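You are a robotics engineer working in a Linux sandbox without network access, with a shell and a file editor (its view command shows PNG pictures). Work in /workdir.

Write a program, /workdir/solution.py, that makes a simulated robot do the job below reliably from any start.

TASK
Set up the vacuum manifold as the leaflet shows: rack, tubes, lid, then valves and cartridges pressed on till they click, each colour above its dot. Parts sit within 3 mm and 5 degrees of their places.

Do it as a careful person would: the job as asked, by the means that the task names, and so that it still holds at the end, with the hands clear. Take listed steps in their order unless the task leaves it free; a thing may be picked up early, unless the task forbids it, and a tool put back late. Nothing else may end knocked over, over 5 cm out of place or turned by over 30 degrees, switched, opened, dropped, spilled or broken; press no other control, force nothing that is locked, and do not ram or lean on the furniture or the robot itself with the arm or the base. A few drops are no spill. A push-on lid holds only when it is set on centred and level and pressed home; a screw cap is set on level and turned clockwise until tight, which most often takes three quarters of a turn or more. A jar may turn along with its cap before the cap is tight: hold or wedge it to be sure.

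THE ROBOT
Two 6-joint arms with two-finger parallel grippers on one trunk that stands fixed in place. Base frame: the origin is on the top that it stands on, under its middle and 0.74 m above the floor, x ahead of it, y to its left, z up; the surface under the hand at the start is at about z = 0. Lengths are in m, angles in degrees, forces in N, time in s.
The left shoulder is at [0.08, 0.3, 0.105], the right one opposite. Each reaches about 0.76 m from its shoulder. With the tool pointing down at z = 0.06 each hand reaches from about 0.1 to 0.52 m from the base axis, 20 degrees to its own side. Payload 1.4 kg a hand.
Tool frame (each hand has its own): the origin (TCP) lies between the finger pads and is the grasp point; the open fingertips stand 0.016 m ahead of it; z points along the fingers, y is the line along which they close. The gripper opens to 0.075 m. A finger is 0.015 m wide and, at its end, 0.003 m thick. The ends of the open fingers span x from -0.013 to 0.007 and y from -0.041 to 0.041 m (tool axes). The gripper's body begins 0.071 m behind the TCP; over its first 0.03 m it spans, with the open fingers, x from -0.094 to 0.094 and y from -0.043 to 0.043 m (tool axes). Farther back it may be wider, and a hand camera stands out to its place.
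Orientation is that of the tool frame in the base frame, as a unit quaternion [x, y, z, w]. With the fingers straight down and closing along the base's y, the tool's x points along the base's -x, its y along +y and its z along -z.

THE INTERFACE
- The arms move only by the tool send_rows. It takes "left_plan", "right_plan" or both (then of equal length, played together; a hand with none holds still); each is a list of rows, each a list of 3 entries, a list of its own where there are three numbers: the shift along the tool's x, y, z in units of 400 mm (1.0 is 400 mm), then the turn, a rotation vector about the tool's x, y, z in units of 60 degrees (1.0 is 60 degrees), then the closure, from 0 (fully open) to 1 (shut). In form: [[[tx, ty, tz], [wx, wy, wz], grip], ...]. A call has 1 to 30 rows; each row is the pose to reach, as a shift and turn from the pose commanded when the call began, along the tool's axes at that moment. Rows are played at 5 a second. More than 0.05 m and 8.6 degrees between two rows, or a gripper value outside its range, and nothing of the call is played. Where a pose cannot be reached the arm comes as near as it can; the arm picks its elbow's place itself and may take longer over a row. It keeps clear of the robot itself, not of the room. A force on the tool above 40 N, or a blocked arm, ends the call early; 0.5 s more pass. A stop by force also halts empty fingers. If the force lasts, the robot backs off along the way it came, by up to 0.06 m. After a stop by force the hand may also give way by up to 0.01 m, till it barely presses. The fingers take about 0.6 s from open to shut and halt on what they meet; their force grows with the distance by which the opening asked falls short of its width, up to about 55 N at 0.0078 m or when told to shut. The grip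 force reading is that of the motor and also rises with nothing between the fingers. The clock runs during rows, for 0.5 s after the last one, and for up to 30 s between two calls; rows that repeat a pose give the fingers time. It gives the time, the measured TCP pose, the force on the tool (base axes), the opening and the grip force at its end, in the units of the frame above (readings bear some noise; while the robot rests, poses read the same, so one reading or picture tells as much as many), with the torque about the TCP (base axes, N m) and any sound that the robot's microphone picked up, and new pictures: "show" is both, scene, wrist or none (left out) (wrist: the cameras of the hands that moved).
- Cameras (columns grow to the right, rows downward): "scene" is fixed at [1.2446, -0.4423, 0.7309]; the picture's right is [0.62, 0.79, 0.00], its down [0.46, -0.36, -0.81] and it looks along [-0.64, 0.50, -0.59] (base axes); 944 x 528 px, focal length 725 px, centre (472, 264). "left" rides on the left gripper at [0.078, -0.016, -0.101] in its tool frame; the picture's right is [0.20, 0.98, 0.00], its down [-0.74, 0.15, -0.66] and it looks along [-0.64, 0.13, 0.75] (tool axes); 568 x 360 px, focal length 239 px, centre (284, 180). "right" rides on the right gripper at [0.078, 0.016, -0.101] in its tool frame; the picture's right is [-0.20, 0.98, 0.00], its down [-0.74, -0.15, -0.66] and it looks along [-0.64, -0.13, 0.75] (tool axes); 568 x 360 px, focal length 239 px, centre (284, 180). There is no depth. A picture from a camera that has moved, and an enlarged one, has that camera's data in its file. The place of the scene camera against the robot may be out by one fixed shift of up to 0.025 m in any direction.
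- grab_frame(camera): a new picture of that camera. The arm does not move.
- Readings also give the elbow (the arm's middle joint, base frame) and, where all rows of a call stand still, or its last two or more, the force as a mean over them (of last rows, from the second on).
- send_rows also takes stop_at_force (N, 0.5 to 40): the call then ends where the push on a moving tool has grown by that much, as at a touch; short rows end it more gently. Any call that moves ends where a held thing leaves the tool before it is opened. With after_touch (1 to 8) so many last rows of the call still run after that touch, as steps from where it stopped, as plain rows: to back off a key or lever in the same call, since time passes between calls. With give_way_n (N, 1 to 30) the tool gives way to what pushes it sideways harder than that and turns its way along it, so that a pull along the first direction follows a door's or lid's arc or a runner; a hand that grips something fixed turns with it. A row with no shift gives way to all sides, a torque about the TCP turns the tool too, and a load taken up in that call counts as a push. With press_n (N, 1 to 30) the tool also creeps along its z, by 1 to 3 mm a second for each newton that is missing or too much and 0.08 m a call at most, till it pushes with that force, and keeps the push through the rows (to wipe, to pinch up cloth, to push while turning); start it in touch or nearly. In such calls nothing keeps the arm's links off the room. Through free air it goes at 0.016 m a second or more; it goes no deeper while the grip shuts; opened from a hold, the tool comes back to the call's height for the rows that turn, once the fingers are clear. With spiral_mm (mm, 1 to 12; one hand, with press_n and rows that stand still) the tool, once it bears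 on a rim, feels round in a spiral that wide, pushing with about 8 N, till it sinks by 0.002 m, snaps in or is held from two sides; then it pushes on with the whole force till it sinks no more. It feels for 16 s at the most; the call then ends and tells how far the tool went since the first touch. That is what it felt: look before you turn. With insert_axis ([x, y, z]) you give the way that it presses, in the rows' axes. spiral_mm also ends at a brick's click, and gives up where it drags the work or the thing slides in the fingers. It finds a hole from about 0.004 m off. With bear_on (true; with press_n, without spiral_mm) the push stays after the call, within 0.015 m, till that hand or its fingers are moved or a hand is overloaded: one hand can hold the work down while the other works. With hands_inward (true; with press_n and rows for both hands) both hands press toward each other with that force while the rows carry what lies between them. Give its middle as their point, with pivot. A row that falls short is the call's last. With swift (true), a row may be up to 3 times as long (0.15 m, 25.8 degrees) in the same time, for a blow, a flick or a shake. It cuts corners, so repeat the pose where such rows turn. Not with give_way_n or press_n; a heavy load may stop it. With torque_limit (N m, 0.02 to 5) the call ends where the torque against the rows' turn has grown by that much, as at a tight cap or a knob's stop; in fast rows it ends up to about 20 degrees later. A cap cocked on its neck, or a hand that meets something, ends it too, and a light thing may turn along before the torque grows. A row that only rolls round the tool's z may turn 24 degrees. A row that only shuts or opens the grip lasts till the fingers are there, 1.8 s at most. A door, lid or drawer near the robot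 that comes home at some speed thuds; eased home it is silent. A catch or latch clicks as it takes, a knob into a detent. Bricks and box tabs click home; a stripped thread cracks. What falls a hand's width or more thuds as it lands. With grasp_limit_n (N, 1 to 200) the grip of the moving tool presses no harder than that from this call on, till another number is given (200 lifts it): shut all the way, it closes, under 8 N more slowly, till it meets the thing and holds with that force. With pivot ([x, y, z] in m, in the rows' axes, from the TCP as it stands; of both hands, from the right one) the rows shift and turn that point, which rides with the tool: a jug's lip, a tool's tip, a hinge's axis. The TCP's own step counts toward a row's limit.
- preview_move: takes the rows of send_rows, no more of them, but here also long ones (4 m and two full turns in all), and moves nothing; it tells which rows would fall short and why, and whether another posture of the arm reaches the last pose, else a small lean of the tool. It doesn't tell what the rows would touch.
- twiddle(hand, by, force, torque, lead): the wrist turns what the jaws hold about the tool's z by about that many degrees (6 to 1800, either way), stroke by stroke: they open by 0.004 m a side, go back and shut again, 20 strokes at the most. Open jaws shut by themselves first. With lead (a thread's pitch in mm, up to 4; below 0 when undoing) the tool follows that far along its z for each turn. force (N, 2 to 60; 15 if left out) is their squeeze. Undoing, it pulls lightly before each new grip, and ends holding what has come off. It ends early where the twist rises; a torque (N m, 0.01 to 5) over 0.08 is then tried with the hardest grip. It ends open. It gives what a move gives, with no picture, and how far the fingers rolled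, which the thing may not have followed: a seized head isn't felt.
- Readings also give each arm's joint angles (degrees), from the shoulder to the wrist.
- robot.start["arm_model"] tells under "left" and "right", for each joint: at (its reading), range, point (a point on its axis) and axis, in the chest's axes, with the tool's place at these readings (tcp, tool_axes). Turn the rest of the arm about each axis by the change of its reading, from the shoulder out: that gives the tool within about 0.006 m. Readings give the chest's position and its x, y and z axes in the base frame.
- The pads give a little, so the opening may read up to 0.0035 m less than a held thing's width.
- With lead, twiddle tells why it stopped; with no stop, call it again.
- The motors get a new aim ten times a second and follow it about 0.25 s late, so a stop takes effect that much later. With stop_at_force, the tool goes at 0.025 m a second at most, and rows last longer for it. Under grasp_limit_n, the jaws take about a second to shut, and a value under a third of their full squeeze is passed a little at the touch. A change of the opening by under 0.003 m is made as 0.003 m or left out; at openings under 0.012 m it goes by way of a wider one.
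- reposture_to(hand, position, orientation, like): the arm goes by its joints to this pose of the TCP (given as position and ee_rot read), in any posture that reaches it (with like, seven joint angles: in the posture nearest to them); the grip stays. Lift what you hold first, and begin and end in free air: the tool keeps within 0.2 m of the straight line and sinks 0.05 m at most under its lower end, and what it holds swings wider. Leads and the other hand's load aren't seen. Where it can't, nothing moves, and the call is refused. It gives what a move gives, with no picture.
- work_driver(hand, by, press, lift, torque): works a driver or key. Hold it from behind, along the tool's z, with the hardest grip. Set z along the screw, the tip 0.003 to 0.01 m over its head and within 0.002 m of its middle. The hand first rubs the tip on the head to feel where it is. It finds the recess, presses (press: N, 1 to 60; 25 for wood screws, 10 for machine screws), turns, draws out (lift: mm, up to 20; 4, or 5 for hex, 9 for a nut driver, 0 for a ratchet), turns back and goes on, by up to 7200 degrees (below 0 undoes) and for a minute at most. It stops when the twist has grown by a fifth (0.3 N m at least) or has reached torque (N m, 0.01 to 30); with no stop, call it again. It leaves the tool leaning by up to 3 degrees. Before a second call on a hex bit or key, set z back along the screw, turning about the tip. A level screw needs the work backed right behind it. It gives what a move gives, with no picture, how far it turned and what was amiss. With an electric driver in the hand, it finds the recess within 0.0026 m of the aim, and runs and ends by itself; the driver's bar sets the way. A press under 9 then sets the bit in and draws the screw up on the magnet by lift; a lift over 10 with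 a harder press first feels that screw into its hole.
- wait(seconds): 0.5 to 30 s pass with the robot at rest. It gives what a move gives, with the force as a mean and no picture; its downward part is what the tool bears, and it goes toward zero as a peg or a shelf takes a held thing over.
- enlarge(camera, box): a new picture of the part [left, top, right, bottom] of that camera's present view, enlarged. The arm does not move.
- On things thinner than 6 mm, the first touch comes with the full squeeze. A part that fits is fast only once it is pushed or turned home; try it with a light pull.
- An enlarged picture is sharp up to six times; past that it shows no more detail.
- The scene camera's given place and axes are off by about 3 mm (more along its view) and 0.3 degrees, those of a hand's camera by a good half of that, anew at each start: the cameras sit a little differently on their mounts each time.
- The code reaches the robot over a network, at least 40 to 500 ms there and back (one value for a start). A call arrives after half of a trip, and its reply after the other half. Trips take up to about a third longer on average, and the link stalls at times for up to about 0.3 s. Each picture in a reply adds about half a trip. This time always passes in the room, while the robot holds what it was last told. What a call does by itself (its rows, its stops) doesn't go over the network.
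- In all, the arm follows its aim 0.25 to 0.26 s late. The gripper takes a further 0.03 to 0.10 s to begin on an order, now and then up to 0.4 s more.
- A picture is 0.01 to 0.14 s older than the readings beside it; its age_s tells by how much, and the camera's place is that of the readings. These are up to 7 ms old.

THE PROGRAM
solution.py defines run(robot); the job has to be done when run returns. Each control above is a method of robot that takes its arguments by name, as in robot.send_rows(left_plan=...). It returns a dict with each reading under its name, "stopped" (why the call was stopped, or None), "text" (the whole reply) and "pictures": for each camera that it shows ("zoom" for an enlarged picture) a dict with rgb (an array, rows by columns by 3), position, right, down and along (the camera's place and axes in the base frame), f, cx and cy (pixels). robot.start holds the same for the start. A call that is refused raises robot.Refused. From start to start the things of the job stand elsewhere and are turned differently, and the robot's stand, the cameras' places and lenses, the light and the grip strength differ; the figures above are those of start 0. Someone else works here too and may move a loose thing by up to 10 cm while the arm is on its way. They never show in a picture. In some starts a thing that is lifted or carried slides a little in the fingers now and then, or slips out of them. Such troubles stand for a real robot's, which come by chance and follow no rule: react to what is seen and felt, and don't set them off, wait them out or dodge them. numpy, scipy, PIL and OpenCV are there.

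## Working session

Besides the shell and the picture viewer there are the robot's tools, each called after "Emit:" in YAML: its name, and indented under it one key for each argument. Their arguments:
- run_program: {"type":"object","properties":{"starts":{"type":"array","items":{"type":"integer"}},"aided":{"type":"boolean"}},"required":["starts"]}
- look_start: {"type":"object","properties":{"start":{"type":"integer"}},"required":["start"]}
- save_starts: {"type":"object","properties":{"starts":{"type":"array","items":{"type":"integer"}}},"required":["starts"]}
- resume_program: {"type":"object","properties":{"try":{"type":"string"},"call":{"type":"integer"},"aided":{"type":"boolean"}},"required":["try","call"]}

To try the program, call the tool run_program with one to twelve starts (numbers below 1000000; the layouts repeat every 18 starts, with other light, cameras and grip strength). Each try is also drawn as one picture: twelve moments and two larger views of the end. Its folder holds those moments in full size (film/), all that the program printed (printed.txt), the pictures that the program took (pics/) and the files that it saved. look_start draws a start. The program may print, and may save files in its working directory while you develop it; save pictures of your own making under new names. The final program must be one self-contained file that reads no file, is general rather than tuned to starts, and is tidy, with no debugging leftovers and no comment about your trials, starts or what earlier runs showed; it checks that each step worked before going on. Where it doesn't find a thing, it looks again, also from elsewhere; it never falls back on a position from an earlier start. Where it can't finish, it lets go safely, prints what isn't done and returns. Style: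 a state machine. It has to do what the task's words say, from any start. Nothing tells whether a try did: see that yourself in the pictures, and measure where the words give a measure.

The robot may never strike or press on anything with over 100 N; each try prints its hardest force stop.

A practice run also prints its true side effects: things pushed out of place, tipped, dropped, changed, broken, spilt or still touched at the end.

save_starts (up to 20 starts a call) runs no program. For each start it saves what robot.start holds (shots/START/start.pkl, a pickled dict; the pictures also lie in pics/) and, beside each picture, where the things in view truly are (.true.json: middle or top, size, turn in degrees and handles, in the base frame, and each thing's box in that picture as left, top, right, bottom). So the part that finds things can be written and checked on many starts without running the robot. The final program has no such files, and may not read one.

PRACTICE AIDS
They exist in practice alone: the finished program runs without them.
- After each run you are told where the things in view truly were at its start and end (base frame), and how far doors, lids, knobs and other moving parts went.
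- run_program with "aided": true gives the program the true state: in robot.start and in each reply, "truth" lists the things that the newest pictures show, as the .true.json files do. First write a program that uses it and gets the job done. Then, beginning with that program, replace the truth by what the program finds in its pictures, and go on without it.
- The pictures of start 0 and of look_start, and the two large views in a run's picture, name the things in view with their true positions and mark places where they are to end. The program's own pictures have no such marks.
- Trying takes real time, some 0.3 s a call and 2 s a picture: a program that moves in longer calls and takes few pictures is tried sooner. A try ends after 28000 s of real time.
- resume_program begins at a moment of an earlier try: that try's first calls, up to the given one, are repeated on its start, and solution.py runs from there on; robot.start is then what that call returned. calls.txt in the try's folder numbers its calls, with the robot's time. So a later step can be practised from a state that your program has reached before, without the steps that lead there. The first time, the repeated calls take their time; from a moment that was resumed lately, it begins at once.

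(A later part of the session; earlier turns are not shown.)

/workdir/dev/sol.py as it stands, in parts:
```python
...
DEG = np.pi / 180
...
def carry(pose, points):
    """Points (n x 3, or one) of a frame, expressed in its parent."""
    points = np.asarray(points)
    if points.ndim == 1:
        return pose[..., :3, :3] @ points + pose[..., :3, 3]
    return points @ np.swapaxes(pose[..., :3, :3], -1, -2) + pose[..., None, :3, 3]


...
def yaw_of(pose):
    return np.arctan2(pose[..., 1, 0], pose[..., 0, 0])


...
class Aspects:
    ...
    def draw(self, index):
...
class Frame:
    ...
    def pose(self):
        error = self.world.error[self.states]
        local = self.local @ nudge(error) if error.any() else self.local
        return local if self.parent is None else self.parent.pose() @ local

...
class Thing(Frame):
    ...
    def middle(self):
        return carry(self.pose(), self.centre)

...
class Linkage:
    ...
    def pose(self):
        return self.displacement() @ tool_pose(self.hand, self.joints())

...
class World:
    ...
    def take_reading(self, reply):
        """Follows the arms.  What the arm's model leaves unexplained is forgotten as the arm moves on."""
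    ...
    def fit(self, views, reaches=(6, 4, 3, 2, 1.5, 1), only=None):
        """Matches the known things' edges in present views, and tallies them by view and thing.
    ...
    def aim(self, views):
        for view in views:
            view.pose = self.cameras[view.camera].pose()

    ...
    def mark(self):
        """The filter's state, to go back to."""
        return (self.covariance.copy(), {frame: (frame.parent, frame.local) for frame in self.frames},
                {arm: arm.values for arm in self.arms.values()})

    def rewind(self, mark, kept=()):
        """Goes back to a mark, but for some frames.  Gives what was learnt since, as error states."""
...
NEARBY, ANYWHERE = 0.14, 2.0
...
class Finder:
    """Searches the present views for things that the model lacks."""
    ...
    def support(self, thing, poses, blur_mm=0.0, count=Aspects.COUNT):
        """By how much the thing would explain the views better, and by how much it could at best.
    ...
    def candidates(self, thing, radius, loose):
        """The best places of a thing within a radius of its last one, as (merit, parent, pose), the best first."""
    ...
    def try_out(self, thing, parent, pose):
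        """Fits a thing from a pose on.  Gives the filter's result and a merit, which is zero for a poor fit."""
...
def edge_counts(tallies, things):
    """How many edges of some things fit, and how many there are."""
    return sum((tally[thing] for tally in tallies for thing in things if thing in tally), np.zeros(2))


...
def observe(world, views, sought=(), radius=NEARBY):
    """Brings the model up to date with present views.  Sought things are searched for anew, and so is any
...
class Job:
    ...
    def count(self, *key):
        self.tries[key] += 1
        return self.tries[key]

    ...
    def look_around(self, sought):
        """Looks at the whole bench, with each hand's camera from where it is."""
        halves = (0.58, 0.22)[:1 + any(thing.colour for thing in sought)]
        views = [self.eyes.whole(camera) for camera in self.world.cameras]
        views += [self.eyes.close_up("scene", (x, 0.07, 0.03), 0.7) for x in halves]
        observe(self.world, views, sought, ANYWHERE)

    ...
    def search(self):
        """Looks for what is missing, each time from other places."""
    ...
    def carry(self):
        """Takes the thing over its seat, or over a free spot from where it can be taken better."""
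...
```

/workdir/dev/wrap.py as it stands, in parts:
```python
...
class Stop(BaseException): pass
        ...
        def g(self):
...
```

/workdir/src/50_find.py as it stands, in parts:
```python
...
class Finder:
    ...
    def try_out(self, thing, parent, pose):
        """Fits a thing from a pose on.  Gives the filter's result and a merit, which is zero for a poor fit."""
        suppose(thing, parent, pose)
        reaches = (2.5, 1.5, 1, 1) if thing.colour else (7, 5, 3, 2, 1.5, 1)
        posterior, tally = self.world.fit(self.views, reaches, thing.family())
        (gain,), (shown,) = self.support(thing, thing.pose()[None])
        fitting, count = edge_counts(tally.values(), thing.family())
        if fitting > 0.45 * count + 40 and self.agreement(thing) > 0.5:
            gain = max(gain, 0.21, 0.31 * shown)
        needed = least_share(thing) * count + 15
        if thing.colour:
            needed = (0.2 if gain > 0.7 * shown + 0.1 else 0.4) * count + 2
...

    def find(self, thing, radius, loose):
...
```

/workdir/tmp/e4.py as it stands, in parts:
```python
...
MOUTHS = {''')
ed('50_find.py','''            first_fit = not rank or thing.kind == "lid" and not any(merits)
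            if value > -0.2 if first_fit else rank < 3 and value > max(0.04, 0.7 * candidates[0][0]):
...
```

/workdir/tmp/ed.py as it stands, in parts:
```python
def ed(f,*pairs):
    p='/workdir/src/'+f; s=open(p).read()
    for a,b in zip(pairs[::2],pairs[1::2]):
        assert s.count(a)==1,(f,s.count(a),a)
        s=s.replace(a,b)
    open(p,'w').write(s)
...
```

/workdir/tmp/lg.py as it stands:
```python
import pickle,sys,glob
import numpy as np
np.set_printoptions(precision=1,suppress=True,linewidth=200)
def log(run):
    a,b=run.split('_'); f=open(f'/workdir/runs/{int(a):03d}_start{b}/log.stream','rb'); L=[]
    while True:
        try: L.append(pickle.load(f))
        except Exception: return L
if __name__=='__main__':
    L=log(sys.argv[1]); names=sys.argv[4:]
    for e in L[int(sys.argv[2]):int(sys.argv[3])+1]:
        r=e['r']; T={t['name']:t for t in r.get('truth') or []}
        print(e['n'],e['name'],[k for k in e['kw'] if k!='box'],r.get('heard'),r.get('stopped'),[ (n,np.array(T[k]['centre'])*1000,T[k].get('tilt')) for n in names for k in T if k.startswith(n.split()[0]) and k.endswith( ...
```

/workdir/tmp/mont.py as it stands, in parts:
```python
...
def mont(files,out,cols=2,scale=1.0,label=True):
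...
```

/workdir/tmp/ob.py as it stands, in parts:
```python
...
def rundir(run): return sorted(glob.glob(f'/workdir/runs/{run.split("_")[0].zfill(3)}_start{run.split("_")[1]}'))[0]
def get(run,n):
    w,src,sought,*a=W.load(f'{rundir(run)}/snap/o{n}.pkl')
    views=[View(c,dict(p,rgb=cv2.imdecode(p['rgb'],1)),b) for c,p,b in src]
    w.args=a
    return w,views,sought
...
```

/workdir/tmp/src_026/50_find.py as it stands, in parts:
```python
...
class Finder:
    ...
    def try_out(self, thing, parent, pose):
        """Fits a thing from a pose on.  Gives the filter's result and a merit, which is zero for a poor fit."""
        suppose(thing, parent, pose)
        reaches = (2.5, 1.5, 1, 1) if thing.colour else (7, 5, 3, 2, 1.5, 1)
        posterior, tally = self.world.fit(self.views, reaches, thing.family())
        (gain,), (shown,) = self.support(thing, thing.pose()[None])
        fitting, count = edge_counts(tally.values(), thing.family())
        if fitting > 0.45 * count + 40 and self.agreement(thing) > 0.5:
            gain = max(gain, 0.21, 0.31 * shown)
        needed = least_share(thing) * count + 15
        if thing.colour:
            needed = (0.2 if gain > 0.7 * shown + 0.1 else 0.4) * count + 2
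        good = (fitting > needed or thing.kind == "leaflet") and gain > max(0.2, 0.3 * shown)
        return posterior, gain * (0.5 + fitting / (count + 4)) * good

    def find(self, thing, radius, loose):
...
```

View /workdir/tmp/m.png

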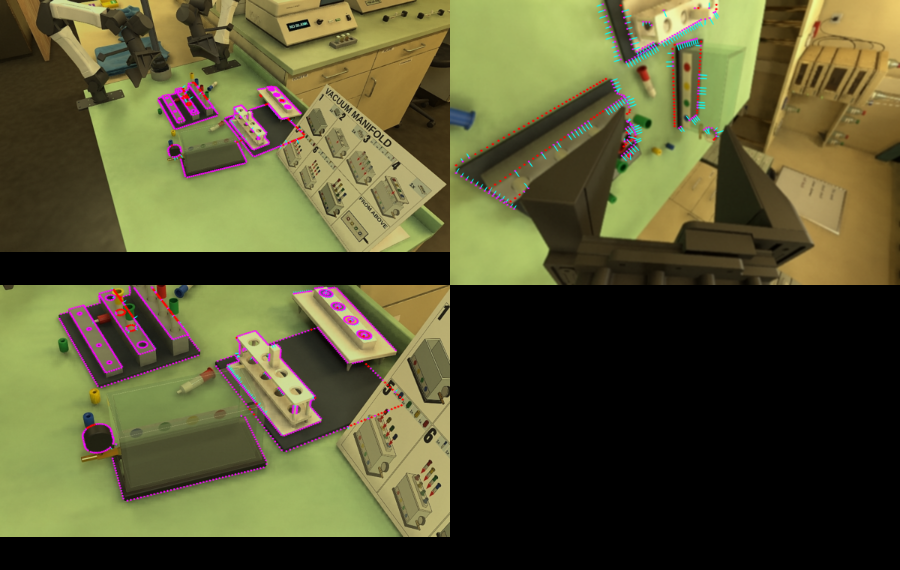

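```bash
cd /workdir/tmp; cat > e5.py <<'E'
from ed import *
ed('50_find.py','''        good = (fitting > needed or thing.kind == "leaflet") and gain > max(0.2, 0.3 * shown)
        return posterior, gain * (0.5 + fitting / (count + 4)) * good
''','''        good = gain > 0.23 * shown if thing.kind == "leaflet" else fitting > needed and gain > 0.3 * shown
        return posterior, gain * (0.5 + fitting / (count + 4)) * (good and gain > 0.2)
''')
E
python3 e5.py; cd ..; python3 build.py; diff -r src tmp/src_026 | grep -c '^[<>]'; cd tmp
sed -i "s/    print(run,\*\['%s%s:%s'/    print(run,(w.leaflet.middle()[:2]*1e3).round(),*['%s%s:%s'/" sv.py
timeout 570 python3 sv.py 0 > b0.txt 2>&1 & timeout 570 python3 sv.py 1 > b1.txt 2>&1; wait; cat b0.txt b1.txt
```

```text
32
21_64 [890. 198.] rack[1, 5]:0
21_66 [878. 225.]
21_69 [892. 215.] board[2]:601
21_71 [699. 258.] lid[2]:0 rack[2]:1 leaflet[1]:128 board[2]:0
21_73 [871. 263.]
22_75 [863. 297.] tank[2]:0
22_77 [881. 264.] lid[2]:0
22_79 [736. 230.] stand[1]:0 leaflet[1]:146
22_81 [902. 265.] stand[0, 1]:2
22_83 [887. 276.]
25_85 [898. 268.]
25_87 [913. 199.] lid[2]:0 board[2]:0
25_89 [861. 262.]
25_91 [874. 269.] lid[2]:1 board[2]:0
28_1039 [908. 280.] lid[2]:1 rack[2]:0 board[2]:0
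21_65 [880. 264.] leaflet[1]:897 board[2]:0
21_67 [899. 278.] board[2]:0
21_70 [894. 209.]
21_72 [782. 279.] leaflet[1]:118
21_74 [885. 211.] board[2]:3
22_76 [856. 270.]
22_78 [894. 262.]
22_80 [868. 262.] rack[1, 4]:0
22_82 [893. 197.] lid[2]:0
25_84 [889. 232.]
25_86 [874. 221.]
25_88 [895. 195.]
25_90 [874. 284.]
25_92 [902. 213.]
```

```bash
cd /workdir/tmp; cat > sv2.py <<'E'
from ob import *
import sol,re,os
from lg import log
oc=Finder.candidates
def cand(self,th,*a):
    c=oc(self,th,*a)
    if th.kind=='leaflet' and '-v' in sys.argv: print('   cand',*['%.2f %s;'%(m,(carry(P,th.centre)*1000).round()[:2]) for m,_,P in c[:4]])
    return c
Finder.candidates=cand
for run in [a for a in sys.argv[1:] if a[0]!='-']:
  L=log(run); d=rundir(run); out=[]
  for seed in range(4):
    sol.RANDOM=np.random.default_rng(seed)
    ns=sorted(n for n in (int(re.search(r'o(\d+)\.pkl',f)[1]) for f in glob.glob(d+'/snap/o*.pkl')) if n<=35); w=get(run,ns[0])[0]; k=ns[0]; tr=[]
    for i,n in enumerate(ns):
        for e in L[k:n+1]:
            if 'left_gripper_width' in e['r']: w.take_reading(e['r'])
        k=n+1; observe(w,get(run,n)[1],[w.stand] if not i else [t for t in w.large if not t.known],ANYWHERE)
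        if i: tr.append('%.0f,%.0f'%tuple(w.leaflet.middle()[:2]*1e3))
    print(run,seed,*tr,flush=True)
E
python3 sv2.py 22_79 21_72 -v > a.txt & python3 sv2.py 21_71 -v; wait; cat a.txt; grep -o "leaflet@bench[^;]*" ../runs/02[0125]_start*/trace.txt | sed 's/.*runs.0//; s/.trace.txt:leaflet@bench//; s/130.*//' | tr -s ' ' | sed 's/_start/_/; s/\.[0-9]* / /g' | tr '\n' ' '
```

```text
   cand 0.29 [829. 263.]; 0.26 [789. 282.]; 0.17 [874. 250.]; 0.11 [941. 258.];
21_71 0 829,264 826,264 826,265 825,264 824,265
   cand 0.40 [758. 277.]; 0.20 [870. 264.]; 0.18 [817. 258.]; 0.07 [936. 308.];
   cand 0.19 [827. 266.]; 0.14 [818. 262.]; 0.08 [794. 264.];
21_71 1 757,277 754,276 754,277 827,266 826,267
   cand 0.42 [759. 277.]; 0.18 [866. 264.]; 0.07 [934. 309.]; -0.10 [997. 242.];
21_71 2 759,277 756,277 756,278 755,278 754,278
   cand 0.30 [791. 280.]; 0.29 [830. 263.]; 0.06 [826. 223.]; 0.06 [914. 310.];
21_71 3 829,264 827,264 826,264 825,264 825,265
   cand 0.59 [886. 166.]; 0.59 [827. 232.]; 0.54 [827. 235.]; 0.35 [897. 232.];
22_79 0 827,230 827,228 828,229 830,229 830,230
   cand 0.59 [731. 232.]; 0.57 [871. 160.]; 0.47 [872. 170.]; 0.40 [863. 203.];
22_79 1 734,230 734,229 735,230 737,230 736,230
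   cand 0.58 [733. 231.]; 0.55 [891. 163.]; 0.43 [857. 211.]; 0.40 [940. 158.];
22_79 2 734,229 734,228 735,229 736,229 736,229
   cand 0.59 [887. 164.]; 0.59 [826. 231.]; 0.49 [781. 251.]; 0.44 [835. 252.];
22_79 3 827,229 828,227 829,228 830,228 830,229
   cand 0.35 [885. 342.]; 0.33 [903. 290.]; 0.28 [919. 276.]; 0.23 [754. 274.];
21_72 0 885,343 883,343 884,342 884,342 883,342
   cand 0.34 [877. 363.]; 0.32 [864. 285.]; 0.26 [936. 287.]; 0.23 [934. 292.];
21_72 1 864,286 862,286 862,285 863,285 862,285
   cand 0.35 [885. 342.]; 0.32 [885. 342.]; 0.28 [777. 275.]; 0.25 [898. 286.];
21_72 2 885,341 884,341 884,341 884,341 884,341
   cand 0.32 [887. 340.]; 0.31 [864. 286.]; 0.25 [781. 287.]; 0.15 [1068.  324.];
21_72 3 864,286 862,286 863,286 863,286 862,285
20_54 [896 277  20_55 [902 256  20_55 [898 257  20_56 [869 199  20_57 [883 295  20_60 [912 266  21_65 [907 275  21_67 [901 256  22_75 [866 297  22_76 [850 263  22_78 [905 274  22_79 [952 290  22_79 [842 205  22_81 [909 263  22_82 [894 196  22_82 [836 321  22_82 [887 206  25_91 [897 264  
```

```bash
cd /workdir/tmp; cat > lf7.py <<'E'
from ob import *
import sol
ims=[]
for run in sys.argv[1:]:
    w,views,_=get(run,23); observe(w,views); th=w.leaflet; th.known=False; w.aim(views); F=Finder(w,views); mark=w.mark(); out={}
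    for rep in range(3):
      th.known=False; w.aim(views)
      for m,p,P in F.candidates(th,ANYWHERE,True)[:4]:
        r=F.try_out(th,p,P)[1]; _,t=w.fit(views,(1,),[th]); f,c=edge_counts(t.values(),[th]); g,s=F.support(th,th.pose()[None])
        out[tuple((th.middle()[:2]*100).round())]=(f/c,'(%.0f,%.0f,y%.0f) v%.2f e%.2f/%d g%.2f;'%(*th.middle()[:2]*1e3,yaw_of(th.pose())/DEG,m,f/c,c,g[0]/s[0]),draw(w,views[0],600/944)); w.rewind(mark)
    o=sorted(out.values(),key=lambda e:-e[0]); print(run,*[e[1] for e in o[:5]]); ims.append(o[0][2])
mont(ims,'m.png',2)
E
python3 lf7.py 21_71 22_79 21_72 25_84
```

```text
21_71 (834,263,y-7) v0.22 enan/0 g0.27; (883,249,y-12) v0.12 enan/0 g0.25; (856,296,y7) v0.11 enan/0 g0.22; (931,254,y-1) v0.18 enan/0 g0.22; (815,295,y8) v0.15 enan/0 g0.20;
22_79 (834,231,y3) v0.76 enan/0 g0.49; (903,285,y20) v0.35 enan/0 g0.29; (948,223,y-7) v0.23 enan/0 g0.25; (895,236,y4) v0.61 enan/0 g0.39; (801,240,y-16) v0.48 enan/0 g0.36;
21_72 (914,287,y4) v0.43 enan/0 g0.38; (882,342,y18) v0.46 enan/0 g0.30; (891,332,y16) v0.42 enan/0 g0.32; (886,286,y4) v0.31 enan/0 g0.38; (902,289,y-7) v0.46 enan/0 g0.35;
25_84 (890,234,y3) v0.63 enan/0 g0.37; (866,275,y20) v0.36 enan/0 g0.29; (962,223,y-3) v0.10 enan/0 g0.26; (850,277,y21) v0.38 enan/0 g0.27; (821,231,y-2) v0.31 enan/0 g0.30;/workdir/tmp/lf7.py:10: RuntimeWarning: invalid value encountered in scalar divide
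  out[tuple((th.middle()[:2]*100).round())]=(f/c,'(%.0f,%.0f,y%.0f) v%.2f e%.2f/%d g%.2f;'%(*th.middle()[:2]*1e3,yaw_of(th.pose())/DEG,m,f/c,c,g[0]/s[0]),draw(w,views[0],600/944)); w.rewind(mark)
```

View /workdir/tmp/m.png

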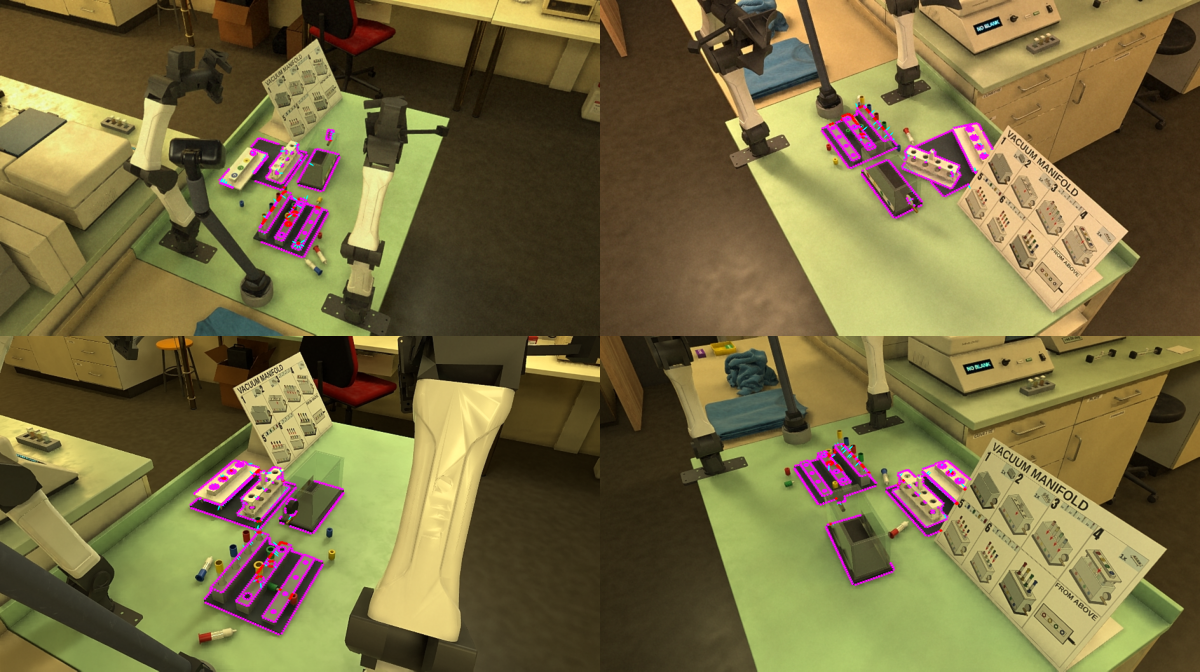

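```bash
cd /workdir/tmp; sed 's/if not t.known\],ANYWHERE/if not t.known or t is w.leaflet],ANYWHERE/; s/range(4)/range(3)/' sv2.py > sv3.py; timeout 560 python3 sv3.py 22_79 21_72 21_65 22_76 > a.txt & timeout 560 python3 sv3.py 21_71 25_84 22_82 25_89; wait; cat a.txt
```

```text
21_71 0 829,264 826,264 832,264 831,264 831,263
21_71 1 757,277 799,267 833,264 832,264 831,264
21_71 2 759,277 877,264 865,261 864,261 831,264
25_84 0 892,232 881,231 881,231 890,233 893,230
25_84 1 885,229 882,230 883,230 884,230 883,230
25_84 2 885,230 882,230 882,230 883,230 883,230
22_82 0 897,197 893,202 898,202 914,199 916,200
22_82 1 898,196 892,203 897,202 913,200 916,200
22_82 2 898,197 895,201 898,201 911,198 917,201
25_89 0 864,261 866,254 864,259 864,258 864,259
25_89 1 863,258 867,255 862,260 862,259 862,259
25_89 2 864,260 865,254 863,259 863,258 863,259
22_79 0 827,230 827,228 828,229 826,242 828,235
22_79 1 734,230 829,229 830,230 831,230 831,230
22_79 2 734,229 823,239 831,228 832,228 828,233
21_72 0 885,343 915,288 906,288 906,288 905,288
21_72 1 864,286 857,281 912,285 912,285 912,285
21_72 2 885,341 862,281 927,285 903,288 902,288
21_65 0 881,265 901,276 901,275 902,275 901,275
21_65 1 906,275 904,276 904,275 905,275 904,274
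21_65 2 861,275 859,276 859,275 860,275 859,275
22_76 0 861,271 859,268 871,275 870,275 870,275
22_76 1 853,264 860,266 869,276 868,276 867,276
22_76 2 862,269 860,266 868,275 867,275 867,275
```

```bash
cd /workdir && ls src tmp | head -120 && cat src/80_task.py
```

```text
src:
10_geometry.py
20_shapes.py
30_vision.py
40_world.py
50_find.py
60_plan.py
70_arms.py
75_eyes.py
80_task.py

tmp:
a.txt
an1.py
an5.py
an5b.py
an6.py
an7.py
an8.py
b.txt
b0.txt
b1.txt
bd.py
cal1.py
cal2.py
cal3.py
cal_004_start13.pkl
cal_004_start8.pkl
cal_004_start9.pkl
cam20.pkl
cam20.txt
cam23.pkl
cam23.txt
cam27.pkl
cam27.txt
cam28.pkl
cam28.txt
cls.py
col.npy
col.py
d1.txt
d2.txt
det.py
det1.py
det2.py
det3.py
dims.py
dry.py
e1.py
e2.py
e3.py
e4.py
e5.py
ed.py
ev.py
exp004.py
fin.py
fm.py
geo.py
geo2.py
gk.py
grid.py
j14_0.pkl
j14_1.pkl
j14_14.pkl
j14_15.pkl
j14_16.pkl
j14_5.pkl
lay.py
lb.py
lb2.py
leaf.py
lf.py
lf2.py
lf3.py
lf4.py
lf5.py
lf6.py
lf7.py
lg.py
m.png
m1.png
m2.png
mem.txt
mm.py
mon.sh
mont.py
moved.py
np.py
ob.py
off.py
p1.txt
p11.py
p11b.py
p2.txt
p7.py
pale.py
pi.py
plan.py
pr.py
pr.txt
ps.py
ps2.py
raw.py
reg.py
rg.py
ro.py
sc.py
seq.py
sheet.py
sheet0.png
sheet1.png
sheet2.png
solution_019.py
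solution_026.py
src_016
src_018
src_020
src_025
src_026


# ---------------------------------------------------------------------------------------------
# The job, as a state machine: each state does one step, checks it, and names the next state
# ---------------------------------------------------------------------------------------------

PARKED = (60, -30, 75, 82, 0, 0)
OVERVIEWS = ((0, -20, 115, 68, 43, -98), (17, -2, 89, 69, 51, -73), (-6, -11, 47, 71, 11, 105),
             (-1, 31, 50, 55, 43, 109), (-55, -25, 124, 41, -37, 70))
SEARCH_SPOTS = np.array([(0.5, 0.0, 0.02), (0.1, 0.0, 0.02), (0.5, 0.3, 0.02)])
MOUTHS = {"rack": (112 * MM,), "tube": (56 * MM, 16 * MM), "lid": (LID_SEAT,), "valve": (TIP,), "cartridge": (TIP,)}
TOLERANCES = {"rack": spread((1, 1, 3), (1.2, 1.2, 0.5)), "tube": spread((1.3, 1.3, 3), (2, 2, 8)),
              "lid": spread((1, 1, 3), (1.2, 1.2, 0.5)), "valve": spread((0.6, 0.6, 2.5), (1.5, 1.5, 8)),
              "cartridge": spread((0.6, 0.6, 2.5), (1.5, 1.5, 8))}
SQUEEZE = {"tube": 30}
PUSHES = FULL_PUSH + np.array([-1, 2, 5, 8, 11])


def seated_pose(thing):
    """Where a thing has to get, turned about its axis as it is now if that is free."""
    holder, seat = seat_on(thing.world, thing)
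    spin = yaw_of(inverse(holder.pose()) @ thing.pose())
    return holder.pose() @ seat @ turn(2, {"lid": 0, "rack": np.pi * np.round(spin / np.pi)}.get(thing.kind, spin))


class Job:
    MOST_PICKS, MOST_SEARCHES, MOST_SETBACKS = 24, 9, 40

    def __init__(self, robot):
        self.robot, self.world = robot, World(robot.start)
        self.eyes = Eyes(robot, self.world)
        self.arms = {hand: Arm(robot, self.world, hand) for hand in SIDES}
        self.thing, self.arm = self.world.rack, self.arms["left"]
        self.errand = self.stance = self.stopped = None
        self.tries, self.misses = collections.Counter(), collections.defaultdict(list)

    def run(self, state):
        while state:
            try:
                state = state()
            except (Setback, self.robot.Refused) as setback:
                print(f"Setback: {setback}")
                self.stopped = setback.arm if isinstance(setback, Stopped) else None
                state = self.recover if self.count("setbacks") < self.MOST_SETBACKS + 8 else None
        undone = [thing.name for thing in self.pending()]
        print("Not in place: " + ", ".join(undone) if undone else "The manifold is set up.")

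    # Helpers

    def count(self, *key):
        self.tries[key] += 1
        return self.tries[key]

    def giving_up(self):
        return self.tries["setbacks", ] >= self.MOST_SETBACKS

    def order(self):
        """The things in the leaflet's order; of a kind the farthest comes first, so that none is in the way."""
        world = self.world
        colours = sorted(COLOURS, key=lambda colour: -norm(carry(world.tank.pose(), (PORT_X[colour], 0, 0))))
        parts = {kind: [world.parts[kind, colour] for colour in colours] for kind in LENGTH}
        return [world.rack] + parts["tube"] + [world.lid] + parts["valve"] + parts["cartridge"]

    def pending(self):
        """The things that haven't been fitted, or are no longer seen to be."""
        return [thing for thing in self.order()
                if not (thing.fitted and thing.known and is_near(seated_pose(thing), thing.pose(), 6 * MM, 12 * DEG))]

    def seat_ready(self):
        """Whether all is in place that comes before the present thing."""
        return self.world.tank.known and self.pending()[0].kind == self.thing.kind and not self.giving_up()

    def missing(self):
        """What has to be looked for: things that aren't known, and the tank while it may be the other way round."""
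        world = self.world
        return [thing for thing in [world.tank] + self.order() + [world.stand, world.leaflet, world.board]
                if not thing.known or thing is world.tank and thing.sureness < SURE / 3]

    def park(self, hand):
        if travel(self.world.arms[hand].joints(), mirrored(hand, PARKED)) > 0.05:
            self.arms[hand].travel_to(mirrored(hand, PARKED))

    def go(self, hand, goal):
        """Takes an arm to a posture; the other arm makes way if it has to."""
        postures = np.linspace(self.world.arms[hand].joints(), goal, 20)
        if self.tries["failures", self.thing] > 1 or not arms_apart(self.world, hand, postures).all():
            self.park(other(hand))
        self.arms[hand].travel_to(goal)

    def watch(self, hand, points):
        """Takes an idle arm to where its camera shows some points."""
        goal = self.eyes.lookout(hand, points)
        if travel(self.world.arms[hand].joints(), goal) > 0.01:
            self.arms[hand].travel_to(goal)

    def reopen(self, opening):
        """Sets the opening of the empty hand, somewhere else if the fingers would meet something here."""
        arm, room, steps = self.arm, Room(self.world, self.world.obstacles()), 20
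        postures, openings = np.tile(arm.linkage.joints(), (steps, 1)), np.linspace(arm.opening(), opening, steps)
        if room.clearance(arm.hand, postures, openings, ROOMY).min() < 3 * MM:
            self.park(arm.hand)
        arm.set_opening(opening)

    def seat_pose(self):
        return seated_pose(self.thing)

    def tool_over_seat(self, height):
        return self.seat_pose() @ shift(z=height) @ inverse(self.thing.local)

    def height_over_seat(self):
        return (inverse(self.seat_pose()) @ self.thing.pose())[2, 3]

    def release_height(self):
        """How far over its seat the present thing is to be let go."""
        return ENTRY[self.thing.kind] - self.stance.lift

    def in_socket(self):
        return self.thing.kind in PUSH_FITS and is_near(self.seat_pose(), self.thing.pose(), TIP - 2 * MM, 8 * DEG)

    def sits_by_itself(self):
        """Whether the present thing is in its place and needs no pressing."""
        return self.thing.kind not in PUSH_FITS and is_near(self.seat_pose(), self.thing.pose(), 3 * MM, 5 * DEG)

    def come_in(self):
        """Brings the hand the last way to its stance, which counts as a miss till the thing has moved."""
        arm, stance = self.arm, self.stance
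        self.misses[self.thing].append(stance)
        arm.settle(shift(*stance.way) @ stance.tool, np.zeros(3), spread(2.5, 3), 2)
        arm.glide(stance.tool)
        if arm.settle(stance.tool, np.zeros(3), spread(1.3, 2.5), 2) > 4:
            raise Setback(f"the fingers don't get to the {self.thing.name}")

    def holding(self):
        return self.arm.held() and self.arm.opening() > max(self.stance.width - 6 * MM, 1.2 * MM)

    def check_grip(self):
        if not self.holding():
            raise Setback(f"the {self.thing.name} isn't in the fingers")

    def expect_jostling(self):
        """What the present thing touches on its way in may shift a little."""
        for holder in seat_on(self.world, self.thing)[0].lineage():
            holder.loosen(SEATED.get(holder.kind, 6 * RESTING))

    def look_at_work(self, sought=()):
        """Looks at the present thing with all three cameras."""
        thing, hand = self.thing, self.arm.hand
        focus = thing.middle() - (0.02 if thing.kind in PUSH_FITS else 0.05) * UP
        span = 0.26 if thing.kind in PUSH_FITS else 0.42
        views = [self.eyes.whole(hand)] + [self.eyes.close_up(camera, focus, span) for camera in ("scene", other(hand))]
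        return observe(self.world, views, sought)

    def look_around(self, sought):
        """Looks at the whole bench, with each hand's camera from where it is."""
        halves = (0.58, 0.22)[:1 + any(thing.colour for thing in sought)]
        views = [self.eyes.whole(camera) for camera in self.world.cameras]
        views += [self.eyes.close_up("scene", (x, 0.07, 0.03), 0.7) for x in halves]
        observe(self.world, views, sought, ANYWHERE)

    # States

    def survey(self):
        """Looks over the bench from several sides, which also shows how the arms and cameras are off."""
        world, overview = self.world, self.tries["overviews", ]
        if overview == len(OVERVIEWS):
            return self.choose
        for hand, arm in self.arms.items():
            arm.travel_to(mirrored(hand, OVERVIEWS[overview]))
        if not world.things():
            observe(world, [self.eyes.whole("scene")], [world.stand], ANYWHERE)
        self.look_around([thing for thing in world.large if not thing.known])
        self.count("overviews")
        return self.survey

    def choose(self):
        """Takes the next thing in order; of a kind, one that is hard to see or to get at waits."""
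        world, pending = self.world, self.pending()
        if self.giving_up():
            return self.leave
        if not pending:
            return self.review if self.count("reviews") == 1 else self.leave
        self.thing = min((thing for thing in pending if thing.kind == pending[0].kind),
                         key=lambda thing: self.tries["inspections", thing] // 2 + self.tries["searches", thing] // 3)
        if any(thing in (self.thing, world.tank) or self.tries["searches", thing] < 2 for thing in self.missing()):
            return self.search
        if self.sits_by_itself():
            return self.verify
        self.errand = Errand(world, self.thing)
        return self.reach

    def search(self):
        """Looks for what is missing, each time from other places."""
        missing = sorted(self.missing(), key=lambda thing: thing not in (self.world.tank, self.thing))
        attempt = [self.count("searches", thing) for thing in missing][0]
        if attempt > self.MOST_SEARCHES and missing[0] in (self.thing, self.world.tank):
            print(f"The {missing[0].name} can't be found.")
            return self.leave
        for hand in self.arm.hand, other(self.arm.hand):
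            if attempt % 3:
                overview = attempt - 1 + self.tries["picks", self.thing] // 3
                self.go(hand, mirrored(hand, OVERVIEWS[overview % len(OVERVIEWS)]))
            else:
                spot = missing[0].middle() if missing[0].parent else SEARCH_SPOTS[attempt // 3 % len(SEARCH_SPOTS)]
                self.watch(hand, spot + 0.04 * ring(UP, 6))
        self.look_around([thing for thing in missing if not thing.known])
        for thing in set(missing) - set(self.missing()):
            self.tries["searches", thing] = 0
        return self.choose

    def reach(self):
        """Brings an open hand close to the thing, and sees whether it still is where it was."""
        thing, world = self.thing, self.world
        if self.count("picks", thing) > self.MOST_PICKS:
            print(f"The {thing.name} can't be put in place.")
            return self.leave
        stance = self.errand.first_move(self.misses[thing], self.tries["failures", thing],
                                        self.tries["inspections", thing])
        if not stance:
            return self.inspect
        self.stance, self.arm = stance, self.arms[stance.hand]
        planned = untwisted(thing, thing.pose())
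        if abs(self.arm.opening() - stance.opening) > 1.5 * MM:
            self.reopen(stance.opening)
        self.go(stance.hand, world.joints_for(stance.hand, shift(*stance.way) @ stance.tool))
        views = [self.eyes.whole(stance.hand), self.eyes.close_up("scene", thing.middle(), 0.2 + 2 * thing.reach)]
        observe(world, views, [thing])
        if not thing.known or thing not in self.pending() or not self.seat_ready():
            return self.choose
        moved = untwisted(thing, thing.pose()) @ inverse(planned)
        if thing.kind == "rack" and thing.pose()[:3, 0] @ planned[:3, 0] < 0:
            moved = thing.pose() @ turn(2, np.pi) @ inverse(planned)
        if not is_near(stance.tool, moved @ stance.tool, 6 * MM, 6 * DEG):
            return self.reach
        if stance.stroke.any():
            return self.push_out
        self.stance = stance._replace(pose=moved @ stance.pose, tool=moved @ stance.tool)
        return self.grasp

    def inspect(self):
        """No grasp is in reach: takes a closer look at how the thing lies."""
        hand = list(SIDES)[self.count("inspections", self.thing) % 2]
        self.park(other(hand))
        self.watch(hand, carry(self.thing.pose(), self.thing.skin[::10]))
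        views = [self.eyes.close_up(camera, self.thing.middle(), 0.35) for camera in (hand, "scene")]
        observe(self.world, views, [self.thing])
        return self.choose

    def push_out(self):
        """Pushes the thing out into the open."""
        thing, arm, stance = self.thing, self.arm, self.stance
        self.come_in()
        arm.glide(shift(*stance.stroke) @ stance.tool, stride=5 * MM, free_air=False)
        arm.glide(shift(*stance.way - 5 * MM * unit(stance.stroke)) @ arm.tool())
        thing.put(shift(*stance.stroke) @ thing.pose(), spread(5, 10))
        self.misses[thing].clear()
        return self.inspect

    def grasp(self):
        """Closes the fingers on the thing and lifts it, unless it only has to be pressed home."""
        thing, arm, stance = self.thing, self.arm, self.stance
        self.come_in()
        arm.set_opening(0, grasp_limit_n=SQUEEZE.get(thing.kind, 200))
        if abs(arm.opening() - stance.width + 1 * MM) > 3.2 * MM:
            thing.known = False
            raise Setback(f"the fingers missed the {thing.name}")
        off = twist_of(inverse(arm.tool()) @ stance.tool) * (SLIDING > 0)
        unsure = np.sqrt(np.diag(self.world.doubt(thing, arm.frame, arm.tool()))) * (SLIDING > 0)
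        thing.put(arm.tool() @ nudge(off) @ inverse(stance.tool) @ stance.pose, np.hypot(unsure, SLIDING / 3) + GRIPPED,
                  arm.frame, arm.tool())
        thing.fitted, arm.clicked, self.tries["carries", ] = False, False, 0
        if self.in_socket():
            return self.press
        arm.glide(shift(z=stance.lift) @ arm.tool())
        self.check_grip()
        self.misses[thing].clear()
        return self.carry

    def carry(self):
        """Takes the thing over its seat, or over a free spot from where it can be taken better."""
        arm = self.arm
        seat_open = self.count("carries") <= 5 and self.seat_ready()
        stance, at_seat = self.errand.put_down(arm.hand, seat_open)
        if not stance or self.tries["carries", ] > 8:
            return self.set_down
        self.stance = stance
        self.go(arm.hand, self.world.joints_for(arm.hand, shift(z=stance.lift) @ stance.tool))
        self.check_grip()
        return self.align if at_seat else self.lay_down

    def lay_down(self):
        """Lays the thing on the free spot.  One that was turned over has to be looked for anew."""
        thing, arm, stance = self.thing, self.arm, self.stance
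        views = [self.eyes.whole(arm.hand), self.eyes.close_up("scene", thing.middle(), 0.3 + 2 * thing.reach)]
        observe(self.world, views)
        tool = stance.pose @ inverse(thing.local)
        if not is_near(tool, stance.tool, 4 * MM, 6 * DEG):
            return self.carry
        arm.glide(shift(z=-3 * MM) @ tool, stride=5 * MM, free_air=False)
        pose = shift(*(thing.middle() - carry(stance.pose, thing.centre))[:2]) @ stance.pose
        gaps = carry(pose, thing.skin)[:, 2].min() - np.array([0, TANK_RIM - LID_SEAT])
        thing.put(shift(z=-np.abs(gaps).min()) @ pose, 2 * freedom(thing, pose))
        thing.known = not self.errand.tipped_over
        arm.let_go(stance.opening, stance.way)
        return self.reach if thing.known and self.seat_ready() else self.choose

    def set_down(self):
        """No planned spot can be reached: lowers the thing on to what is under it."""
        thing, arm = self.thing, self.arm
        tools = shift(z=-np.arange(0, 0.4, 2 * MM)) @ arm.tool()
        postures = self.world.joints_for(arm.hand, tools)
        postures = postures[:1 + np.cumprod(joint_margin(postures[1:]) > 0).sum()]
        gaps = Room(self.world, self.world.obstacles(thing)).clearance(arm.hand, postures, arm.opening(), 0.0, thing)
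        arm.glide(tools[np.cumprod(gaps[1:] > GRAZE).sum()], free_air=False)
        thing.put(thing.pose(), spread(5, 10))
        thing.known = False
        arm.let_go(arm.opening() + 14 * MM, 0.03 * unit(UP - arm.tool()[:3, 2]))
        return self.choose

    def align(self):
        """Holds the thing just over the mouth of its seat, by sight."""
        thing, arm, mouth = self.thing, self.arm, MOUTHS[self.thing.kind][0]
        around_mouth = np.vstack([6 * MM * ring(UP, 4) + height * UP for height in (mouth, mouth + 25 * MM)])
        self.watch(other(arm.hand), carry(self.seat_pose(), around_mouth))
        for look in range(2):
            self.look_at_work()
            if not self.seat_ready():
                raise Setback(f"the seat of the {thing.name} isn't seen in its place")
            if not is_near(self.tool_over_seat(self.release_height()), self.stance.tool, 8 * MM, 6 * DEG):
                return self.back_out
            if not look:
                arm.glide(self.tool_over_seat(mouth + 6 * MM))
            arm.settle(self.tool_over_seat(mouth + 6 * MM), thing.local[:3, 3], TOLERANCES[thing.kind], 4)
            self.check_grip()
        return self.set_on if thing.kind in PUSH_FITS else self.insert

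    def insert(self):
        """Lowers the thing into its seat; where it catches on a rim, it feels around for the way in."""
        thing, arm = self.thing, self.arm
        self.expect_jostling()
        lowest = self.release_height()
        past_mouths = [mouth - 14 * MM for mouth in MOUTHS[thing.kind] if mouth - 14 * MM > lowest + 5 * MM]
        for height in past_mouths + [lowest + 2 * MM]:
            arm.glide(self.tool_over_seat(height), stride=5 * MM, free_air=False)
            for radius in (2.5 * MM, 5 * MM, None):
                if self.height_over_seat() < height + 8.5 * MM:
                    break
                if not radius:
                    return self.back_out
                arm.feel_around(self.tool_over_seat(self.height_over_seat() - 12 * MM), thing.pose(), radius,
                                0 if thing.colour else radius / thing.reach)
                arm.glide(self.tool_over_seat(height), stride=5 * MM, free_air=False)
        self.check_grip()
        if thing.kind == "rack":
            self.look_at_work()
        arm.settle(self.tool_over_seat(lowest + 2 * MM), thing.local[:3, 3], TOLERANCES[thing.kind], 3)
        return self.release

    def set_on(self):
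        """Sets the tip of a push fit on its socket, which has to hold it up."""
        self.expect_jostling()
        self.arm.glide(self.tool_over_seat(-2 * MM), stride=4 * MM, free_air=False)
        return self.press if 1 * MM < self.height_over_seat() < TIP + 5 * MM else self.back_out

    def press(self):
        """Presses a push fit till it clicks.  One that sticks halfway would take the lid along, so it is let go."""
        arm = self.arm
        for push, force in enumerate(PUSHES):
            on_rim = self.height_over_seat() > TIP - 2.5 * MM
            if on_rim and push > 2 or not self.holding():
                break
            if on_rim and push:
                arm.feel_around(self.tool_over_seat(-6 * MM), self.thing.pose(), (1 + 2 * push) * MM, 0.0)
            arm.press(force)
            if arm.clicked:
                return self.release
        return self.release if self.in_socket() else self.back_out

    def back_out(self):
        """The thing didn't go in, or has shifted in the fingers: lifts it for another try."""
        rise = max(ENTRY[self.thing.kind] - self.height_over_seat(), 0)
        self.arm.glide(shift(z=rise) @ self.arm.tool(), free_air=False)
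        self.check_grip()
        return self.carry

    def release(self):
        """Lets go of the seated thing."""
        thing, holder, pose = self.thing, seat_on(self.world, self.thing)[0], self.seat_pose()
        thing.put(pose, SEATED[thing.kind], holder, pose)
        thing.fitted = self.arm.clicked or thing.kind not in PUSH_FITS
        self.arm.let_go(self.stance.opening, self.stance.way)
        return self.verify

    def verify(self):
        """Looks whether the thing sits where it should; if need be, again from elsewhere."""
        thing = self.thing
        if thing not in self.look_at_work([thing]):
            self.watch(self.arm.hand, carry(self.seat_pose(), thing.skin[::10]))
            self.look_at_work([thing])
        if thing.known and thing.kind not in PUSH_FITS:
            thing.fitted = self.sits_by_itself()
        if thing in self.pending():
            raise Setback(f"the {thing.name} doesn't sit in its place")
        thing.put(thing.pose(), SEATED[thing.kind] / 2, seat_on(self.world, thing)[0], thing.pose())
        self.world.tank.regroup()
        return self.choose

    def recover(self):
        """Gets the hands out of trouble after a setback."""
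        thing, arm = self.thing, self.arm
        self.count("failures", thing)
        if self.holding() and (arm.clicked or self.in_socket()):
            return self.release
        if arm.held() and not self.holding():
            thing.put(shift(z=-carry(thing.pose(), thing.skin)[:, 2].min()) @ thing.pose(), spread(5, 10))
            thing.known, thing.sureness = False, 0.0
            return self.choose
        if not arm.held() and arm.closure == 1:
            arm.let_go(self.stance.opening, self.stance.way)
        elif self.stopped:
            self.stopped.back_off()
        if arm.held():
            return self.carry
        return self.inspect if self.errand and thing.known and self.tries["failures", thing] % 2 else self.survey

    def review(self):
        """Looks the finished work over once more."""
        for hand in self.arm.hand, other(self.arm.hand):
            self.go(hand, mirrored(hand, OVERVIEWS[1]))
        world = self.world
        views = [self.eyes.close_up(camera, world.lid.middle() + 0.04 * UP, 0.4) for camera in world.cameras]
        observe(world, views, [world.parts["cartridge", colour] for colour in COLOURS])
        return self.choose

    def leave(self):
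        """Takes the hands clear."""
        for hand in self.arm.hand, other(self.arm.hand):
            self.park(hand)


def run(robot):
    job = Job(robot)
    job.run(job.survey)
```

```bash
cd /workdir/tmp && python3 - <<'E'
from ed import *
ed('80_task.py', '''        self.look_around([thing for thing in world.large if not thing.known])
        self.count("overviews")''', '''        self.look_around([thing for thing in world.large if not thing.known or thing is world.leaflet])
        self.count("overviews")''',
 '''        """Looks over the bench from several sides, which also shows how the arms and cameras are off."""
''', '''        """Looks over the bench from several sides, which also shows how the arms and cameras are off.

        The leaflet is placed by its colour alone, so it is sought from every side.
        """
''')
E
cd /workdir && python3 build.py; cp dev/sol.py solution.py; awk 'length>120' solution.py; python3 -c "import solution"; wc solution.py; cp solution.py tmp/solution_029.py; cp -r src tmp/src_029; diff tmp/solution_026.py solution.py; cat tmp/off.py | head -40
```

```text
  2711  16910 144076 solution.py
1210a1211,1215
>     def share(self, thing, poses, blur_mm, count):
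>         """The support as a share of the best, so that a rough match beats a place that is out of sight."""
>         gains, bests = self.support(thing, poses, blur_mm, count)
>         return (gains - 0.2) / (bests + 0.1)
> 
1224a1230
>         """Upright poses on a lattice, which is set a little differently each time."""
1226c1232
<         low, high = WORK_AREA + insets
---
>         low, high = WORK_AREA + insets + RANDOM.uniform(-0.01, 0.01, 2)
1229c1235
<                          np.arange(-span / 2, span / 2, 15 * DEG))
---
>                          np.arange(-span / 2, span / 2, 15 * DEG) + RANDOM.uniform(0, 15 * DEG))
1309c1315
<         def best_from(seeds, first=()):
---
>         def best_from(seeds, first=(), by_share=False):
1311c1317,1320
<             if len(seeds):
---
>             if len(seeds) and by_share:
>                 seeds = seeds[np.argsort(-self.share(thing, seeds, blur_mm, 45))[:1000]]
>                 seeds = seeds[np.argsort(-self.share(thing, seeds, 0.6 * blur_mm, 240))]
>             elif len(seeds):
1338c1347
<                            [last] if lay_loose else [])
---
>                            [last] if lay_loose else [], by_share=thing.kind == "lid")
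1362,1363c1371,1372
<         good = (fitting > needed or thing.kind == "leaflet") and gain > max(0.2, 0.3 * shown)
<         return posterior, gain * (0.5 + fitting / (count + 4)) * good
---
>         good = gain > 0.23 * shown if thing.kind == "leaflet" else fitting > needed and gain > 0.3 * shown
>         return posterior, gain * (0.5 + fitting / (count + 4)) * (good and gain > 0.2)
1369,1370c1378,1380
<         for value, parent, pose in candidates[:3]:
<             if value > (max(0.04, 0.7 * candidates[0][0]) if merits else -0.2):
---
>         for rank, (value, parent, pose) in enumerate(candidates):
>             best_left = not rank or thing.kind == "lid" and not any(merits)
>             if best_left and value > -0.2 or rank < 3 and value > max(0.04, 0.7 * candidates[0][0]):
2265a2276
> SEARCH_SPOTS = np.array([(0.5, 0.0, 0.02), (0.1, 0.0, 0.02), (0.5, 0.3, 0.02)])
2418c2429,2432
<         """Looks over the bench from several sides, which also shows how the arms and cameras are off."""
---
>         """Looks over the bench from several sides, which also shows how the arms and cameras are off.
> 
>         The leaflet is placed by its colour alone, so it is sought from every side.
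>         """
2426c2440
<         self.look_around([thing for thing in world.large if not thing.known])
---
>         self.look_around([thing for thing in world.large if not thing.known or thing is world.leaflet])
2458c2472,2473
<                 self.watch(hand, missing[0].middle() + 0.04 * ring(UP, 6))
---
>                 spot = missing[0].middle() if missing[0].parent else SEARCH_SPOTS[attempt // 3 % len(SEARCH_SPOTS)]
>                 self.watch(hand, spot + 0.04 * ring(UP, 6))
import numpy as np
D={
1004:"632 -30 -8|608 -28 -9|610 -28 -8|543 -18;586 -25;630 -31;674 -37|545 -18;588 -25;632 -31;675 -38|544 -19;588 -25;632 -31;675 -38",
1005:"629 2 6|606 0 5|607 -1 6|540 -5;584 -2;627 2;671 6|541 -7;585 -3;629 2;672 6|541 -7;585 -3;629 2;672 6",
1006:"590 7 -6|568 10 -6|568 10 -6|nan nan;nan nan;nan nan;633 3|502 16;546 12;590 7;633 3|502 16;546 12;590 7;633 3",
1007:"613 44 4|590 43 3|591 44 4|524 39;568 41;612 44;655 47|525 39;569 42;613 45;657 48|525 39;569 42;613 45;657 48",
1008:"572 38 178|594 37 178|595 38 178|659 35;616 36;571 38;529 40|661 36;617 37;573 39;529 40|661 36;617 37;573 39;528 40",
1009:"590 1 -6|566 2 -6|568 2 -6|500 10;545 5;588 0;632 -5|503 9;546 4;590 0;634 -5|503 9;546 4;590 0;634 -5",
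1010:"662 -51 4|638 -52 4|640 -52 4|571 -57;616 -54;nan nan;nan nan|574 -56;618 -54;662 -51;706 -48|574 -57;618 -54;662 -51;706 -48",
1011:"637 49 -2|613 50 -2|613 50 -2|547 54;591 51;634 50;679 48|548 52;591 51;635 49;679 48|548 52;591 51;634 48;679 48",
1012:"605 26 11|582 20 11|583 21 12|518 8;561 16;603 25;647 33|519 8;562 17;605 25;648 34|519 8;562 17;605 25;648 34",
1013:"621 -28 35|602 -41 35|601 -41 35|548 -78;584 -53;620 -29;657 -4|547 -79;583 -54;619 -28;655 -3|546 -79;583 -53;619 -28;655 -3",
1014:"629 9 3|606 8 3|606 8 3|541 6;584 8;628 9;672 11|540 4;584 6;628 9;672 11|540 4;584 6;628 9;672 11",
1015:"470 0 0|446 1 0|448 1 0|380 1;424 2;467 1;512 0|382 1;426 1;470 1;514 1|382 0;426 1;470 1;514 1"}
np.set_printoptions(precision=1,suppress=True)
for k,s in D.items():
    p=s.split('|'); T,R,L=[np.array(x.split(),float) for x in p[:3]]; tu,va,ca=[np.array([y.split() for y in x.split(';')],float) for x in p[3:]]
    u=lambda A:np.array([np.cos(np.radians(A[2])),np.sin(np.radians(A[2]))]); C=T[:2]-23*u(T); X=(np.arange(4)-1.5)[:,None]*44
    n=lambda a:np.linalg.norm(a,axis=-1)
    print(k,'rack %.1f lid %.1f'%(n(R[:2]-C),n(L[:2]-C)),'tubes/tank',n(tu-C-X*u(T)),'tubes/rack',n(tu-R[:2]-X*u(R)),'valves %.1f carts %.1f'%(n(va-C-X*u(T)).max(),n(ca-C-X*u(T)).max()))
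```

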